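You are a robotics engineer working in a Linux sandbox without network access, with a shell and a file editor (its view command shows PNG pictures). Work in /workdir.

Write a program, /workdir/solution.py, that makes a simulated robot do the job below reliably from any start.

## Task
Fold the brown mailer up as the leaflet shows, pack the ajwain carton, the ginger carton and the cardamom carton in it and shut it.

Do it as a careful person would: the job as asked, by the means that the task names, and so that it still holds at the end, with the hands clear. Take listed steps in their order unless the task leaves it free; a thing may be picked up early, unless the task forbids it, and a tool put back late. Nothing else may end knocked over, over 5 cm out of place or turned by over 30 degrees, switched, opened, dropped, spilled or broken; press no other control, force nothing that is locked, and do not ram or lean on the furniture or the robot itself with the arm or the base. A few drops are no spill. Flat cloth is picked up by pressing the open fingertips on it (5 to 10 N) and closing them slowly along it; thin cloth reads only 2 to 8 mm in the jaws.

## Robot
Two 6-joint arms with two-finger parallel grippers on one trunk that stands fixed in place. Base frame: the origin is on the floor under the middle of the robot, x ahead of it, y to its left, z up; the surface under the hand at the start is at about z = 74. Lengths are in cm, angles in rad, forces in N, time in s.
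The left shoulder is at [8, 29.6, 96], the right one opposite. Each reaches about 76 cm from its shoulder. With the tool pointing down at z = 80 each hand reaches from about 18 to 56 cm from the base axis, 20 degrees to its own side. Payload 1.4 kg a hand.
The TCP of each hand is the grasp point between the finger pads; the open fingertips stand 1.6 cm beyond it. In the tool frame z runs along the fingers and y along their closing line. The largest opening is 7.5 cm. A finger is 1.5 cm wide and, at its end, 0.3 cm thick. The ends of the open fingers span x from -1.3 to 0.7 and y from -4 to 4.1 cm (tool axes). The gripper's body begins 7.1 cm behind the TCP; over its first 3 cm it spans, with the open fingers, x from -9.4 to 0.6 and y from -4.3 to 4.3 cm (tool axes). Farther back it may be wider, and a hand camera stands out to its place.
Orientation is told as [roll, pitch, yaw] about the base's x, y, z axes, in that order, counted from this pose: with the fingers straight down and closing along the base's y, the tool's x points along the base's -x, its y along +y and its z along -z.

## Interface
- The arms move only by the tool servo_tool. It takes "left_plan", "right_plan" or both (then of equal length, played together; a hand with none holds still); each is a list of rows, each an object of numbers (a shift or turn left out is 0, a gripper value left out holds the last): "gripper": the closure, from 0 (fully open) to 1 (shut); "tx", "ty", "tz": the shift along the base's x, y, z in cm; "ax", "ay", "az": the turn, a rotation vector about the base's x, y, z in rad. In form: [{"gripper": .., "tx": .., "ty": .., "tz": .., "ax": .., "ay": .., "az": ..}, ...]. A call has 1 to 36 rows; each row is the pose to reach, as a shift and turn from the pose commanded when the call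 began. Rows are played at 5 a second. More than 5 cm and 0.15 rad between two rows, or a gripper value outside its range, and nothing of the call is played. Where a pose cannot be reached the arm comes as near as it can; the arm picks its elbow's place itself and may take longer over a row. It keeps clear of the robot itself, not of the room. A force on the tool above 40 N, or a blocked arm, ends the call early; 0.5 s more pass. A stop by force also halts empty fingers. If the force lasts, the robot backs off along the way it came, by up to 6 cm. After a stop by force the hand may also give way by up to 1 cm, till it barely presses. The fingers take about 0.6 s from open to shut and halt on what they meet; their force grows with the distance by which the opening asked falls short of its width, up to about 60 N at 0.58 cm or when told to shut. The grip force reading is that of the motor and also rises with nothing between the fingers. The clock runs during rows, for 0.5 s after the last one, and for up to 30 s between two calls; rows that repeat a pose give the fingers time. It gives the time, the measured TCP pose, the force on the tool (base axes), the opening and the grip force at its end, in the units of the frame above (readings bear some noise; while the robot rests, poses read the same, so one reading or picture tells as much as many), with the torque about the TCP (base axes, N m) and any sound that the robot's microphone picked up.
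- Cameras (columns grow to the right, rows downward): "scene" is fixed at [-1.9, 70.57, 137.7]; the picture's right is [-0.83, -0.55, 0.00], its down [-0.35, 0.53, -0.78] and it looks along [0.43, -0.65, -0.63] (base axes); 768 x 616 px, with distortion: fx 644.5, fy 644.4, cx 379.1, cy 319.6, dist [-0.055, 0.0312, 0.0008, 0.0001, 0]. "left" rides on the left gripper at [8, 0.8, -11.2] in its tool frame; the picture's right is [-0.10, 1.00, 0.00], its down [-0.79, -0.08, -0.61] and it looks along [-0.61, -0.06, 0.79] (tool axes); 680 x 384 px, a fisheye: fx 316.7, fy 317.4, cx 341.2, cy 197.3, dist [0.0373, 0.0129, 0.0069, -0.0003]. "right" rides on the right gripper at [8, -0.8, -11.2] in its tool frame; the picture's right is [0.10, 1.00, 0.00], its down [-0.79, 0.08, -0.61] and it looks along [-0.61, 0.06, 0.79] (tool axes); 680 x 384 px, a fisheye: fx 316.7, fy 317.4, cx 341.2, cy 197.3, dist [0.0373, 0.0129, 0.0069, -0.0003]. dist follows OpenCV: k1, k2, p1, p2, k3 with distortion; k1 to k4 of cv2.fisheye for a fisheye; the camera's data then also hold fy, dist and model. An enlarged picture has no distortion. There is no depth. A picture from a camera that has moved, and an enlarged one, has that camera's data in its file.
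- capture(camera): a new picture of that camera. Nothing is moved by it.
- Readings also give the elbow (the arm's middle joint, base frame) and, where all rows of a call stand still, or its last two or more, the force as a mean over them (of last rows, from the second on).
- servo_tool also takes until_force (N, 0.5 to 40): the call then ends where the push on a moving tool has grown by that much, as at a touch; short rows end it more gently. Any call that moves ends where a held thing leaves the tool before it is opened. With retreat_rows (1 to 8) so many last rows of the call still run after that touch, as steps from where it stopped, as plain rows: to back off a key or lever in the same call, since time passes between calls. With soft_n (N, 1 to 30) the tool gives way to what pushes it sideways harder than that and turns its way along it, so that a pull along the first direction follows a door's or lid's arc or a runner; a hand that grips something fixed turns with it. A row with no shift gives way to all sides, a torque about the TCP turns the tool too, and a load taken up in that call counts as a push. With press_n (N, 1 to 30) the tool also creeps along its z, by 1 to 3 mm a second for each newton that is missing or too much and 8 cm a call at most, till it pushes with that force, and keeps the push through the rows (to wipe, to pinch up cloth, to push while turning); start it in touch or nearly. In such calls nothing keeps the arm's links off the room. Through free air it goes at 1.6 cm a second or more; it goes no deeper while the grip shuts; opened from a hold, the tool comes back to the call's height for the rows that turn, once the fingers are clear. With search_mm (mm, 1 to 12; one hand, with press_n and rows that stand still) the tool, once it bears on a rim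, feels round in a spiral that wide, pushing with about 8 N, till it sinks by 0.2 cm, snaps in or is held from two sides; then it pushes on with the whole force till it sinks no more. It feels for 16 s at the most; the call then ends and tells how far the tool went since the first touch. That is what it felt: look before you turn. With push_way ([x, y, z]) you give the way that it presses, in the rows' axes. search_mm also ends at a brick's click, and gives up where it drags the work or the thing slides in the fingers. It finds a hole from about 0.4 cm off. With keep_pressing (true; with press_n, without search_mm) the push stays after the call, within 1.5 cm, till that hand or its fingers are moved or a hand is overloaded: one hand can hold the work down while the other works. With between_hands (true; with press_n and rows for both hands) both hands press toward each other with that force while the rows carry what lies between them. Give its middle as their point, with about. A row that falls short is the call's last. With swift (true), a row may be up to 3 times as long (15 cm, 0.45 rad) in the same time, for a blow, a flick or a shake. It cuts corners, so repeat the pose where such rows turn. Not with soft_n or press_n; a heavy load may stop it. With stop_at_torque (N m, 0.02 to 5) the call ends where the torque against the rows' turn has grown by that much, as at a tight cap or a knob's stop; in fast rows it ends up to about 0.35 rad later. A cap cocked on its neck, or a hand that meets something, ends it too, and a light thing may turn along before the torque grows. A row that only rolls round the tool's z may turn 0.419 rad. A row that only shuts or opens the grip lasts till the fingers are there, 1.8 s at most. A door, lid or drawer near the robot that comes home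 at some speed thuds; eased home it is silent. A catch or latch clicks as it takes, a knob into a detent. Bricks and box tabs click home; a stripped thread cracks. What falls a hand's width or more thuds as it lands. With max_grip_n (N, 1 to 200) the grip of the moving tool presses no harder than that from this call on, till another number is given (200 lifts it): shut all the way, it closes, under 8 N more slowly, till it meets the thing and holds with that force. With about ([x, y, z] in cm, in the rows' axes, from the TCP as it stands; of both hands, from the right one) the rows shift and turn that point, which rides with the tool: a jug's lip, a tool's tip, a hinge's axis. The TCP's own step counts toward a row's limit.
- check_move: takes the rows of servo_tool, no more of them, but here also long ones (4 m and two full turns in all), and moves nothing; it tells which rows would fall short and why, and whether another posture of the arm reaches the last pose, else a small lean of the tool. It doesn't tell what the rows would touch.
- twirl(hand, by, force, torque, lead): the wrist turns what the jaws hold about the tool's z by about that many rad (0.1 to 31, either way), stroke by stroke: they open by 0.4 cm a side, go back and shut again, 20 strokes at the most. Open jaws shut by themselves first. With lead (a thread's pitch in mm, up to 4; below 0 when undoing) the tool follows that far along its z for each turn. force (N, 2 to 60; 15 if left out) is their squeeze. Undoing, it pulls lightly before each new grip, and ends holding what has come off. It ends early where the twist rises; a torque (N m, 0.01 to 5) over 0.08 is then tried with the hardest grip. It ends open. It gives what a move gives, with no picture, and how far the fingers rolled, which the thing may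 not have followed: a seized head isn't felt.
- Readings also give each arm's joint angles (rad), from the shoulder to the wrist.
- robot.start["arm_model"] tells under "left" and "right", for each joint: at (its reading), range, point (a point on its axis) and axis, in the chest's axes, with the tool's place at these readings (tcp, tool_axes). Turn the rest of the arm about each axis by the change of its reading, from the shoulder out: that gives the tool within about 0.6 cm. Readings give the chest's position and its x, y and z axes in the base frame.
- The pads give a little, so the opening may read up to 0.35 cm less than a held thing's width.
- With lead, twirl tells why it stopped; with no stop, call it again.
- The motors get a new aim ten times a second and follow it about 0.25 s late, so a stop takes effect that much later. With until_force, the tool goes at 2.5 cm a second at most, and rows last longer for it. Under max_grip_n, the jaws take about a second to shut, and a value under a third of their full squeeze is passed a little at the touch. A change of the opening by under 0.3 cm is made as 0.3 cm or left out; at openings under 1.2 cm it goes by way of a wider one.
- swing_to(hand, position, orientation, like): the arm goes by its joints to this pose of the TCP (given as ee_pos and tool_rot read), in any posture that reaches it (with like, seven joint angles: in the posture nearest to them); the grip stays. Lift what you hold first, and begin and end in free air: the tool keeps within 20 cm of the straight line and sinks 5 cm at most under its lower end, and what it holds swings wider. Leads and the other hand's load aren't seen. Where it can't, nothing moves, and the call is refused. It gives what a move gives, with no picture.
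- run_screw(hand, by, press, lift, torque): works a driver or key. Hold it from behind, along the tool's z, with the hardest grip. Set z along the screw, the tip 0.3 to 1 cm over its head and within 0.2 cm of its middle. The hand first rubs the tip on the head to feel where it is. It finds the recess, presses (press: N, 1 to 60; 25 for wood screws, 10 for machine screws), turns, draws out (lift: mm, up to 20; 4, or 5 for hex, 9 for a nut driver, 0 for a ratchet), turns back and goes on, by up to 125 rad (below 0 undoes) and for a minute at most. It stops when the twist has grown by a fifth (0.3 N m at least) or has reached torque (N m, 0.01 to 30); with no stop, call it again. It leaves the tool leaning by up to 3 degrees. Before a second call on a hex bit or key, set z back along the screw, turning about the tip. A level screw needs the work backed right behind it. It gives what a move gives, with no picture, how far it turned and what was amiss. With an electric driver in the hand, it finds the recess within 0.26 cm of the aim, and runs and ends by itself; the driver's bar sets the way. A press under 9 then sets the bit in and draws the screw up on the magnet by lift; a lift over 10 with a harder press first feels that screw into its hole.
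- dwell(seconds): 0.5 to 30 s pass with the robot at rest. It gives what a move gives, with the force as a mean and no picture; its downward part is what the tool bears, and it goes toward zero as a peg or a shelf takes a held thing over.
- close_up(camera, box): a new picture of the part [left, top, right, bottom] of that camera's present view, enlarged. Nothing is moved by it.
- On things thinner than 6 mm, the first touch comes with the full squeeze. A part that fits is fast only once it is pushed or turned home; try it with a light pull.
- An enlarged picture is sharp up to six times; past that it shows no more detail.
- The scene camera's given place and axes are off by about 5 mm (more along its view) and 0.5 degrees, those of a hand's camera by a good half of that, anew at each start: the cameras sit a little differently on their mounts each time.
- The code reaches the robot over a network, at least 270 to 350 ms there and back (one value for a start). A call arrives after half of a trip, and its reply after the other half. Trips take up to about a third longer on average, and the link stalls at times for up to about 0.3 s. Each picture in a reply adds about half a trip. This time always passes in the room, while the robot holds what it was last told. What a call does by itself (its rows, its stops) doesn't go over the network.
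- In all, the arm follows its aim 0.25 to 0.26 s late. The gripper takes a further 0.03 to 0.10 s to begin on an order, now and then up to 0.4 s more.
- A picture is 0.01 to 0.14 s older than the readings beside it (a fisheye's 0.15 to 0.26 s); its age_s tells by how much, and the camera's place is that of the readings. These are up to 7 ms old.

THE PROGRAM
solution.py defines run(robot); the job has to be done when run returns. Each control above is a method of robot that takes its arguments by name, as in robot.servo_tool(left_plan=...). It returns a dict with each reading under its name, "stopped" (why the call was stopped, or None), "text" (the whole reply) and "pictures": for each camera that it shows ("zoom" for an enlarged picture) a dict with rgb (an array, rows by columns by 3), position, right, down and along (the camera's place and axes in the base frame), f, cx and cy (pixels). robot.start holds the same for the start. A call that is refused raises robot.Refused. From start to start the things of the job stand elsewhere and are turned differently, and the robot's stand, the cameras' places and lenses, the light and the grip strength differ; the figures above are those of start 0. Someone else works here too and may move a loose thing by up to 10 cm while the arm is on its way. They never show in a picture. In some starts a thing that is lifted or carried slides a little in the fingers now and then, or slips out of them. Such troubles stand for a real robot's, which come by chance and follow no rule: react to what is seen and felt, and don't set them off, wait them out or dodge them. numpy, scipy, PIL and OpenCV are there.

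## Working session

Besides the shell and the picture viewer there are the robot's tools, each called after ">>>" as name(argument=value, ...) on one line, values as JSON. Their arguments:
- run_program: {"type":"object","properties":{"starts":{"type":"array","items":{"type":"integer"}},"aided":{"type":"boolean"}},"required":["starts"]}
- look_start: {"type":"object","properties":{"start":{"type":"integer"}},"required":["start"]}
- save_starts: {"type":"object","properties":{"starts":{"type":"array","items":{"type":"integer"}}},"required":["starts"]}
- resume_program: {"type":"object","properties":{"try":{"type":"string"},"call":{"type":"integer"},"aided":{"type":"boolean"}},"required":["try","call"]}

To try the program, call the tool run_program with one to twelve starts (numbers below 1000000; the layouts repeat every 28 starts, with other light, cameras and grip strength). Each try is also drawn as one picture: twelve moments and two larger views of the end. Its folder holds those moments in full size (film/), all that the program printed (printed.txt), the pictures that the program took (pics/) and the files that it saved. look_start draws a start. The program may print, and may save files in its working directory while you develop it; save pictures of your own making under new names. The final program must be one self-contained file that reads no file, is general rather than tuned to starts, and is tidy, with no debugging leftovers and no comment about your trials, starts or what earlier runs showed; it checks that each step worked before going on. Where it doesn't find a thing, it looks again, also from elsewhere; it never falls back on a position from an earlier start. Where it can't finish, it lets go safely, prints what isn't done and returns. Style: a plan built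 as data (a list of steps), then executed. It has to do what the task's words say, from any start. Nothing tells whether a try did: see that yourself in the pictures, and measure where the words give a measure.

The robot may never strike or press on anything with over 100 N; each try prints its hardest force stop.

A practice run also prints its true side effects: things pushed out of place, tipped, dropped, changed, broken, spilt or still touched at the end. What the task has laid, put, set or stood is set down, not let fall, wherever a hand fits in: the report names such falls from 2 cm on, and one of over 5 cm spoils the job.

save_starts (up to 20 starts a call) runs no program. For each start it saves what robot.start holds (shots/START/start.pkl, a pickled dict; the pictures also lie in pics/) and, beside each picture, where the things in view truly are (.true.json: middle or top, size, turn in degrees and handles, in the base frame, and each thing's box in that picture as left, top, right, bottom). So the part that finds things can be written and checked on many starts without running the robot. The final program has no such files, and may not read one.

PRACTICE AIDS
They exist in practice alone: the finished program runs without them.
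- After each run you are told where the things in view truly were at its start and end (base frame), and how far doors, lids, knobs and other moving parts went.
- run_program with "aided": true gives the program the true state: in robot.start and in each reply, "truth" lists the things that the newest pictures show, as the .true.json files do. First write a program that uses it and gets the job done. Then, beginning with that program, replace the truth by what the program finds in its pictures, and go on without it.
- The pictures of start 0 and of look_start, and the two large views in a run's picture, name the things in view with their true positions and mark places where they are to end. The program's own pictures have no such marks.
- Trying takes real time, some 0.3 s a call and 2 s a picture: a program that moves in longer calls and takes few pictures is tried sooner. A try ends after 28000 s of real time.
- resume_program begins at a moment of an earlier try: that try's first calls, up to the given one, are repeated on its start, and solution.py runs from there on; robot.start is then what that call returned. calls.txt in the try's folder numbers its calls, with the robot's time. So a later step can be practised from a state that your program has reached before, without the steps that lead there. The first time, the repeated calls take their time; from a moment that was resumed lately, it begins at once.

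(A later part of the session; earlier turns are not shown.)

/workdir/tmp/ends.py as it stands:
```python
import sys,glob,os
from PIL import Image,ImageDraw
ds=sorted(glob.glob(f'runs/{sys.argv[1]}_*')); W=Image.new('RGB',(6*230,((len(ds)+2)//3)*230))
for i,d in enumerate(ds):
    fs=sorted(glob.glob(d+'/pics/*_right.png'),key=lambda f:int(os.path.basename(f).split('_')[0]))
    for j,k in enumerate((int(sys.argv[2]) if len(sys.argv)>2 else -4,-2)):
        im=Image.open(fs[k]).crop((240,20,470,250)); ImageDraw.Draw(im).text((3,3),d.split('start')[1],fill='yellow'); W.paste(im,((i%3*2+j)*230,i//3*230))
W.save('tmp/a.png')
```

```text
start 256: the program ran to its end; ended at 1375 s after 630 calls; force stops 0; side effects: none; picture: runs/128_start256/film.png
truly, at the start (base frame, cm): brown mailer middle [45.7, 2.5, 74.1], turned -133.0 degrees; ajwain carton middle [41.1, 31.4, 74.8], turned 73.0 degrees; brown mailer inside top [45.9, 2.2, 74.3], turned -133.0 degrees; ginger carton middle [66.1, 34.0, 74.8], turned -157.0 degrees; cardamom carton middle [33.1, -29.0, 74.8], turned 112.0 degrees; brown mailer right wall top middle [33.7, -10.3, 74.1], turned to 0.0 degrees (shut 90.0, open 0.0); brown mailer right inner wall middle [31.1, -13.2, 74.1], turned to 0.0 degrees (shut 90.0, open 0.0); brown mailer right outer wall middle [36.5, -7.4, 74.1], turned to -0.0 degrees (shut 90.0, open 0.0); brown mailer right front ear middle [30.8, 0.0, 74.1], turned to -0.0 degrees (shut 90.0, open 0.0); brown mailer left front ear middle [47.1, 17.6, 74.1], turned to -0.0 degrees (shut 90.0, open 0.0); brown mailer right back ear middle [44.2, -12.5, 74.1], turned to 0.0 degrees (shut 90.0, open 0.0); brown mailer front wall middle [38.9, 8.8, 74.1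], turned to 0.0 degrees (shut 90.0, open 0.0); brown mailer back wall middle [52.5, -3.8, 74.1], turned to -0.0 degrees (shut 90.0, open 0.0); brown mailer left outer wall middle [54.9, 12.4, 74.1], turned to -0.0 degrees (shut 90.0, open 0.0); brown mailer right lid wing middle [51.3, -18.4, 74.1], turned to 0.0 degrees (shut 90.0, open 0.0); brown mailer left wall top middle [57.6, 15.3, 74.1], turned to 0.0 degrees (shut 90.0, open 0.0)
truly, at the end (base frame, cm): brown mailer left wall top middle [40.5, 9.5, 81.4], turned to 93.3 degrees (shut 90.0, open 0.0); brown mailer right wall top middle [40.3, -9.5, 81.4], turned to 90.6 degrees (shut 90.0, open 0.0); brown mailer left outer wall middle [40.5, 9.8, 77.8], turned to 89.6 degrees (shut 90.0, open 0.0); brown mailer right outer wall middle [40.3, -9.9, 77.8], turned to 89.6 degrees (shut 90.0, open 0.0); brown mailer left lid wing middle [40.7, 8.7, 78.5], turned to 90.0 degrees (shut 90.0, open 0.0); brown mailer left inner wall middle [40.5, 9.1, 77.8], turned to 86.2 degrees (shut 90.0, open 0.0); brown mailer right lid wing middle [40.5, -8.6, 78.5], turned to 91.7 degrees (shut 90.0, open 0.0); brown mailer right inner wall middle [40.3, -9.2, 77.8], turned to 88.8 degrees (shut 90.0, open 0.0); brown mailer lid middle [40.4, 0.0, 81.2], turned to 91.5 degrees (shut 90.0, open 0.0); brown mailer front wall middle [34.7, 0.0, 77.8], turned to 89.4 degrees (shut 90.0, open 0.0); brown mailer tuck flap middle [35.0, 0.0, 77.7], turned to 88.1 degrees (shut 90.0, open 0.0); brown mailer back wall middle [46.0, -0.1, 77.8], turned to 90.9 degrees (shut 90.0, open 0.0)
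truly, parts that move: brown mailer right wall top turns from 90 (shut) to 0 (open) degrees: 0 at the start, 0 to 99.5 on the way, 90.6 at the end; brown mailer right inner wall turns from 90 (shut) to 0 (open) degrees: 0 at the start, 0 to 110.9 on the way, 88.8 at the end; brown mailer right outer wall turns from 90 (shut) to 0 (open) degrees: -0 at the start, -0 to 90.4 on the way, 89.6 at the end; brown mailer right front ear turns from 90 (shut) to 0 (open) degrees: -0 at the start, -52.1 to 157.9 on the way, 89.5 at the end; brown mailer left front ear turns from 90 (shut) to 0 (open) degrees: -0 at the start, -52.1 to 157.3 on the way, 89.5 at the end; brown mailer right back ear turns from 90 (shut) to 0 (open) degrees: 0 at the start, -72.4 to 156.6 on the way, 89.5 at the end; brown mailer front wall turns from 90 (shut) to 0 (open) degrees: 0 at the start, 0 to 153.3 on the way, 89.4 at the end; brown mailer back wall turns from 90 (shut) to 0 (open) degrees: -0 at the start, -0 to 159.5 on the way, 90.9 at the end
The mailer is folded, packed and shut.

start 258: the program ran to its end; ended at 1281 s after 595 calls; force stops 0; side effects: none; picture: runs/128_start258/film.png
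truly, at the start (base frame, cm): brown mailer middle [27.5, -6.8, 74.1], turned -103.0 degrees; ajwain carton middle [28.9, 32.4, 74.8], turned -86.0 degrees; brown mailer inside top [27.9, -6.9, 74.3], turned -103.0 degrees; ginger carton middle [57.2, 11.3, 74.8], turned -139.0 degrees; cardamom carton middle [25.6, -42.3, 74.8], turned -148.0 degrees; brown mailer right back ear middle [33.8, -20.5, 74.1], turned to 0.0 degrees (shut 90.0, open 0.0); brown mailer left outer wall middle [30.5, 6.4, 74.1], turned to -0.0 degrees (shut 90.0, open 0.0); brown mailer left wall top middle [31.3, 10.3, 74.1], turned to 0.0 degrees (shut 90.0, open 0.0); brown mailer left inner wall middle [32.2, 14.1, 74.1], turned to 0.0 degrees (shut 90.0, open 0.0); brown mailer left back ear middle [39.1, 2.9, 74.1], turned to 0.0 degrees (shut 90.0, open 0.0); brown mailer right outer wall middle [24.6, -20.0, 74.1], turned to -0.0 degrees (shut 90.0, open 0.0); brown mailer right lid wing middle [43.0, -22.0, 74.1], turned to 0.0 degrees (shut 90.0, open 0.0); brown mailer right wall top middle [23.7, -23.9, 74.1], turned to 0.0 degrees (shut 90.0, open 0.0); brown mailer left front ear middle [21.2, 6.9, 74.1], turned to -0.0 degrees (shut 90.0, open 0.0); brown mailer right inner wall middle [22.8, -27.7, 74.1], turned to 0.0 degrees (shut 90.0, open 0.0); brown mailer back wall middle [36.6, -8.8, 74.1], turned to -0.0 degrees (shut 90.0, open 0.0)
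truly, at the end (base frame, cm): brown mailer right wall top middle [41.0, -9.6, 81.4], turned to 90.6 degrees (shut 90.0, open 0.0); brown mailer left wall top middle [41.9, 9.4, 81.4], turned to 93.7 degrees (shut 90.0, open 0.0); brown mailer right outer wall middle [41.0, -10.0, 77.8], turned to 89.6 degrees (shut 90.0, open 0.0); brown mailer right lid wing middle [41.3, -8.8, 78.5], turned to 91.7 degrees (shut 90.0, open 0.0); brown mailer right inner wall middle [41.1, -9.3, 77.8], turned to 88.8 degrees (shut 90.0, open 0.0); brown mailer left outer wall middle [41.9, 9.7, 77.8], turned to 89.6 degrees (shut 90.0, open 0.0); brown mailer left lid wing middle [42.0, 8.5, 78.5], turned to 91.0 degrees (shut 90.0, open 0.0); brown mailer left inner wall middle [41.8, 9.0, 77.8], turned to 85.7 degrees (shut 90.0, open 0.0); brown mailer lid middle [41.5, -0.1, 81.2], turned to 91.3 degrees (shut 90.0, open 0.0); brown mailer back wall middle [47.0, -0.4, 77.8], turned to 90.9 degrees (shut 90.0, open 0.0); brown mailer tuck flap middle [36.1, 0.1, 77.7], turned to 88.4 degrees (shut 90.0, open 0.0); brown mailer front wall middle [35.8, 0.1, 77.8], turned to 89.4 degrees (shut 90.0, open 0.0); leaflet middle [77.3, -15.9, 87.3], turned -94.0 degrees
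truly, parts that move: brown mailer right back ear turns from 90 (shut) to 0 (open) degrees: 0 at the start, -61.7 to 156.8 on the way, 89.5 at the end; brown mailer left outer wall turns from 90 (shut) to 0 (open) degrees: -0 at the start, -0 to 90.3 on the way, 89.6 at the end; brown mailer left wall top turns from 90 (shut) to 0 (open) degrees: 0 at the start, 0 to 99.3 on the way, 93.7 at the end; brown mailer left inner wall turns from 90 (shut) to 0 (open) degrees: 0 at the start, 0 to 106.7 on the way, 85.7 at the end; brown mailer left back ear turns from 90 (shut) to 0 (open) degrees: 0 at the start, -61.7 to 153.6 on the way, 89.5 at the end; brown mailer right outer wall turns from 90 (shut) to 0 (open) degrees: -0 at the start, -0 to 90.4 on the way, 89.6 at the end; brown mailer right lid wing turns from 90 (shut) to 0 (open) degrees: 0 at the start, 0 to 154.2 on the way, 91.7 at the end; brown mailer right wall top turns from 90 (shut) to 0 (open) degrees: 0 at the start, 0 to 98.3 on the way, 90.6 at the end
The mailer is folded, packed and shut.

start 259: the program ran to its end; ended at 1378 s after 626 calls; force stops 0; side effects: none; picture: runs/128_start259/film.png
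truly, at the start (base frame, cm): brown mailer middle [31.0, -8.3, 74.1], turned -69.0 degrees; ajwain carton middle [25.1, 23.6, 74.8], turned -93.0 degrees; brown mailer inside top [31.4, -8.1, 74.3], turned -69.0 degrees; ginger carton middle [47.1, 31.1, 74.8], turned -130.0 degrees; cardamom carton middle [24.6, -34.7, 74.8], turned -76.0 degrees; brown mailer right outer wall middle [35.9, -20.8, 74.1], turned to -0.0 degrees (shut 90.0, open 0.0); brown mailer right wall top middle [37.4, -24.6, 74.1], turned to 0.0 degrees (shut 90.0, open 0.0); brown mailer right front ear middle [26.8, -22.8, 74.1], turned to -0.0 degrees (shut 90.0, open 0.0); brown mailer right inner wall middle [38.8, -28.2, 74.1], turned to 0.0 degrees (shut 90.0, open 0.0); brown mailer right back ear middle [43.9, -16.1, 74.1], turned to 0.0 degrees (shut 90.0, open 0.0); brown mailer front wall middle [22.4, -11.6, 74.1], turned to -0.0 degrees (shut 90.0, open 0.0); brown mailer back wall middle [39.7, -4.9, 74.1], turned to -0.0 degrees (shut 90.0, open 0.0); brown mailer left inner wall middle [23.2, 11.7, 74.1], turned to 0.0 degrees (shut 90.0, open 0.0); brown mailer left wall top middle [24.7, 8.0, 74.1], turned to 0.0 degrees (shut 90.0, open 0.0); brown mailer left back ear middle [35.2, 6.3, 74.1], turned to 0.0 degrees (shut 90.0, open 0.0); brown mailer left outer wall middle [26.1, 4.3, 74.1], turned to -0.0 degrees (shut 90.0, open 0.0)
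truly, at the end (base frame, cm): brown mailer right wall top middle [40.5, -9.8, 81.4], turned to 93.4 degrees (shut 90.0, open 0.0); brown mailer left wall top middle [40.5, 9.2, 81.4], turned to 93.9 degrees (shut 90.0, open 0.0); brown mailer right outer wall middle [40.5, -10.1, 77.8], turned to 89.6 degrees (shut 90.0, open 0.0); brown mailer right lid wing middle [40.6, -8.9, 78.6], turned to 91.1 degrees (shut 90.0, open 0.0); brown mailer right inner wall middle [40.5, -9.4, 77.8], turned to 86.0 degrees (shut 90.0, open 0.0); brown mailer left outer wall middle [40.5, 9.6, 77.8], turned to 89.6 degrees (shut 90.0, open 0.0); brown mailer left lid wing middle [40.6, 8.4, 78.6], turned to 90.6 degrees (shut 90.0, open 0.0); brown mailer left inner wall middle [40.5, 8.9, 77.8], turned to 85.5 degrees (shut 90.0, open 0.0); brown mailer lid middle [40.5, -0.3, 81.3], turned to 90.5 degrees (shut 90.0, open 0.0); brown mailer back wall middle [46.1, -0.3, 77.8], turned to 90.9 degrees (shut 90.0, open 0.0); brown mailer tuck flap middle [35.1, -0.3, 77.9], turned to 89.2 degrees (shut 90.0, open 0.0); brown mailer front wall middle [34.8, -0.3, 77.8], turned to 89.4 degrees (shut 90.0, open 0.0); leaflet middle [76.9, -13.6, 87.3], turned -87.0 degrees
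truly, parts that move: brown mailer right outer wall turns from 90 (shut) to 0 (open) degrees: -0 at the start, -0 to 90.4 on the way, 89.6 at the end; brown mailer right wall top turns from 90 (shut) to 0 (open) degrees: 0 at the start, -0.1 to 99.3 on the way, 93.4 at the end; brown mailer right front ear turns from 90 (shut) to 0 (open) degrees: -0 at the start, -68.9 to 162.2 on the way, 89.5 at the end; brown mailer right inner wall turns from 90 (shut) to 0 (open) degrees: 0 at the start, 0 to 107.2 on the way, 86 at the end; brown mailer right back ear turns from 90 (shut) to 0 (open) degrees: 0 at the start, -69.1 to 156.7 on the way, 89.5 at the end; brown mailer front wall turns from 90 (shut) to 0 (open) degrees: -0 at the start, -0 to 158.3 on the way, 89.4 at the end; brown mailer back wall turns from 90 (shut) to 0 (open) degrees: -0 at the start, -0 to 158.5 on the way, 90.9 at the end; brown mailer left inner wall turns from 90 (shut) to 0 (open) degrees: 0 at the start, 0 to 107.6 on the way, 85.5 at the end
The mailer is folded, packed and shut.
```

```bash
cd /workdir; cmp solution.py tmp/final_e.py && echo same; python3 tmp/ends.py 128; for d in runs/128_*; do echo $d $(cut -c1-70 $d/printed.txt) $(grep -c swing_to $d/calls.txt); done; ls runs/128_start254/pics/*.png | xargs -n1 basename | tail -44 | tr '\n' ' '; tail -150 runs/128_start254/calls.txt | awk '{printf "%s:%s:%s ", $1,$2,substr($4,1,2)}'
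```

```text
same
runs/128_start245 The mailer is folded, packed and shut. 2
runs/128_start246 The mailer is folded, packed and shut. 2
runs/128_start247 The mailer is folded, packed and shut. 0
runs/128_start248 The mailer is folded, packed and shut. 2
runs/128_start249 The mailer is folded, packed and shut. 2
runs/128_start250 The mailer is folded, packed and shut. 0
runs/128_start251 The mailer is folded, packed and shut. 2
runs/128_start252 The mailer is folded, packed and shut. 0
runs/128_start254 Stopped, because the ajwain carton lies in the way of the lid. Not don 2
runs/128_start256 The mailer is folded, packed and shut. 0
runs/128_start258 The mailer is folded, packed and shut. 2
runs/128_start259 The mailer is folded, packed and shut. 2
496_left.png 498_left.png 509_left.png 510_right.png 519_right.png 530_left.png 531_right.png 534_left.png 535_right.png 544_left.png 545_right.png 548_right.png 551_right.png 554_right.png 561_right.png 563_right.png 572_left.png 573_right.png 575_left.png 576_right.png 578_left.png 579_right.png 602_left.png 603_right.png 605_left.png 606_right.png 610_left.png 611_right.png 629_left.png 630_right.png 632_left.png 633_right.png 638_left.png 639_right.png 658_left.png 659_right.png 661_left.png 662_right.png 666_left.png 667_right.png 689_left.png 690_right.png 692_left.png 693_right.png 487:1045.2:se 488:1047.1:se 489:1047.5:ca 490:1048.0:ca 491:1049.7:ch 492:1053.7:se 493:1054.1:ca 494:1054.8:ch 495:1058.5:se 496:1058.9:ca 497:1059.5:ch 498:1063.2:se 499:1063.5:ca 500:1064.1:ch 501:1065.4:se 502:1067.1:se 503:1069.2:se 504:1071.0:se 505:1072.5:se 506:1072.9:ca 507:1077.8:se 508:1078.2:ca 509:1081.2:se 510:1083.1:se 511:1085.2:se 512:1086.9:se 513:1088.2:se 514:1090.9:se 515:1094.7:se 516:1095.0:ca 517:1095.6:ca 518:1098.2:se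 519:1098.6:ca 520:1099.1:ca 521:1101.2:se 522:1101.5:ca 523:1102.0:ca 524:1108.3:se 525:1109.9:se 526:1111.2:se 527:1112.4:se 528:1114.1:se 529:1115.4:se 530:1121.0:se 531:1122.3:se 532:1124.2:se 533:1125.9:se 534:1127.2:se 535:1128.5:se 536:1129.8:se 537:1131.0:se 538:1132.5:se 539:1135.0:se 540:1136.4:se 541:1138.1:se 542:1139.7:se 543:1141.6:se 544:1145.5:se 545:1145.8:ca 546:1146.4:ca 547:1148.7:se 548:1149.1:ca 549:1149.7:ca 550:1152.8:se 551:1154.3:se 552:1155.6:se 553:1155.9:ca 554:1156.5:ca 555:1161.0:se 556:1162.8:se 557:1164.4:se 558:1165.7:se 559:1171.4:se 560:1172.7:se 561:1174.5:se 562:1176.0:se 563:1177.3:se 564:1178.7:se 565:1180.1:se 566:1182.8:se 567:1184.2:se 568:1185.9:se 569:1187.8:se 570:1189.8:se 571:1193.9:se 572:1194.3:ca 573:1194.8:ca 574:1196.9:se 575:1197.2:ca 576:1197.8:ca 577:1201.0:se 578:1202.4:se 579:1203.7:se 580:1204.1:ca 581:1204.6:ca 582:1209.3:se 583:1211.0:se 584:1212.2:se 585:1214.1:se 586:1215.4:se 587:1221.1:se 588:1222.4:se 589:1223.7:se 590:1225.6:se 591:1227.1:se 592:1228.4:se 593:1229.9:se 594:1232.4:se 595:1233.9:se 596:1235.5:se 597:1237.2:se 598:1238.9:se 599:1242.8:se 600:1243.2:ca 601:1243.7:ca 602:1245.9:se 603:1246.2:ca 604:1246.8:ca 605:1250.7:se 606:1252.2:se 607:1253.5:se 608:1253.8:ca 609:1254.4:ca 610:1258.9:se 611:1260.6:se 612:1261.8:se 613:1263.1:se 614:1264.5:se 615:1266.2:se 616:1267.5:se 617:1273.2:se 618:1274.6:se 619:1275.9:se 620:1277.8:se 621:1279.3:se 622:1280.5:se 623:1282.0:se 624:1284.5:se 625:1286.0:se 626:1287.7:se 627:1289.3:se 628:1291.0:se 629:1294.9:se 630:1295.3:ca 631:1295.8:ca 632:1297.9:se 633:1298.2:ca 634:1298.8:ca 635:1302.9:se 636:1304.4:se 
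```

View /workdir/tmp/a.png

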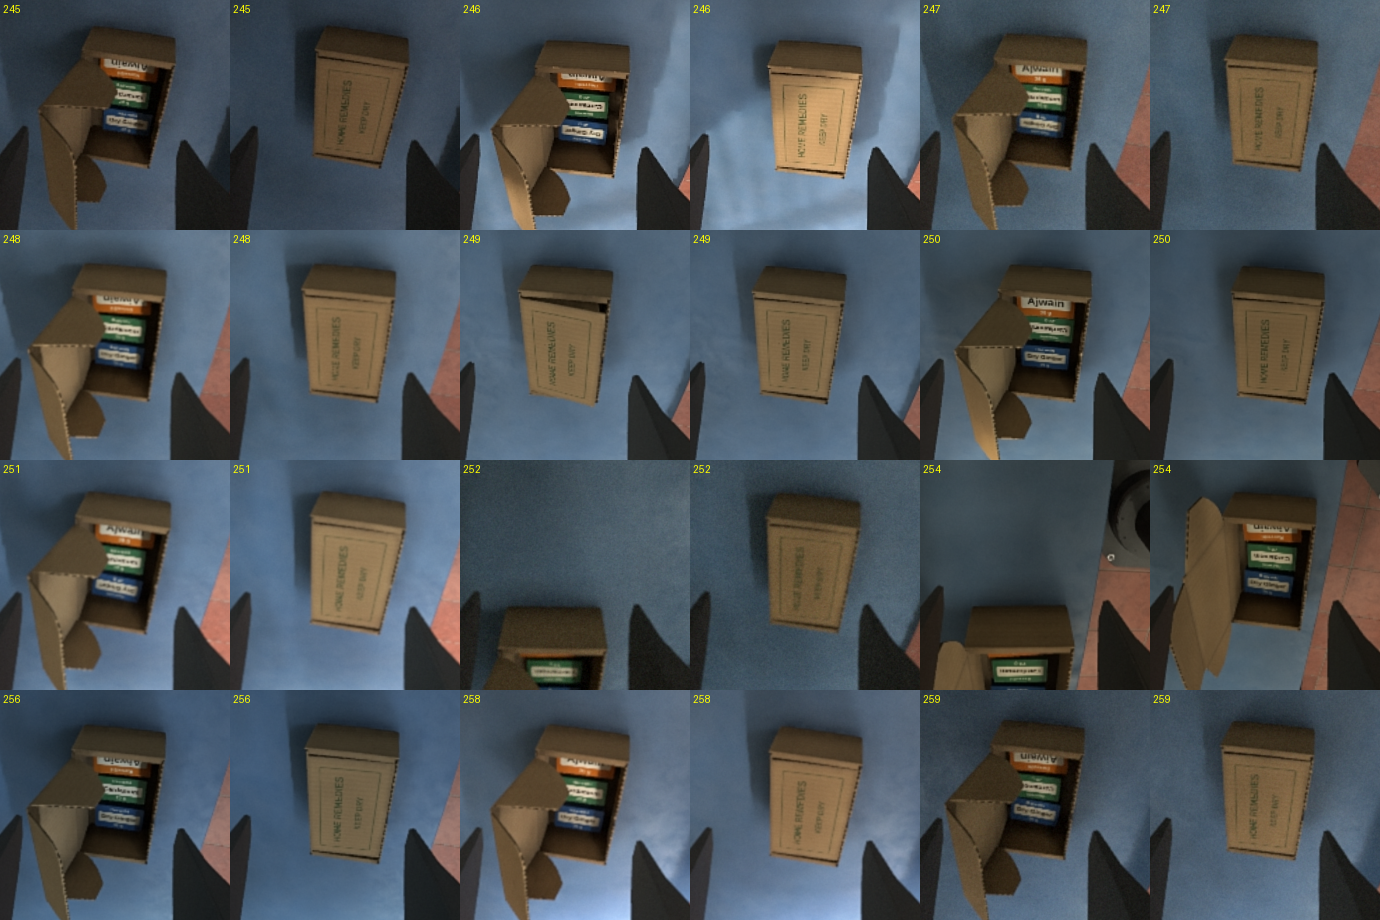

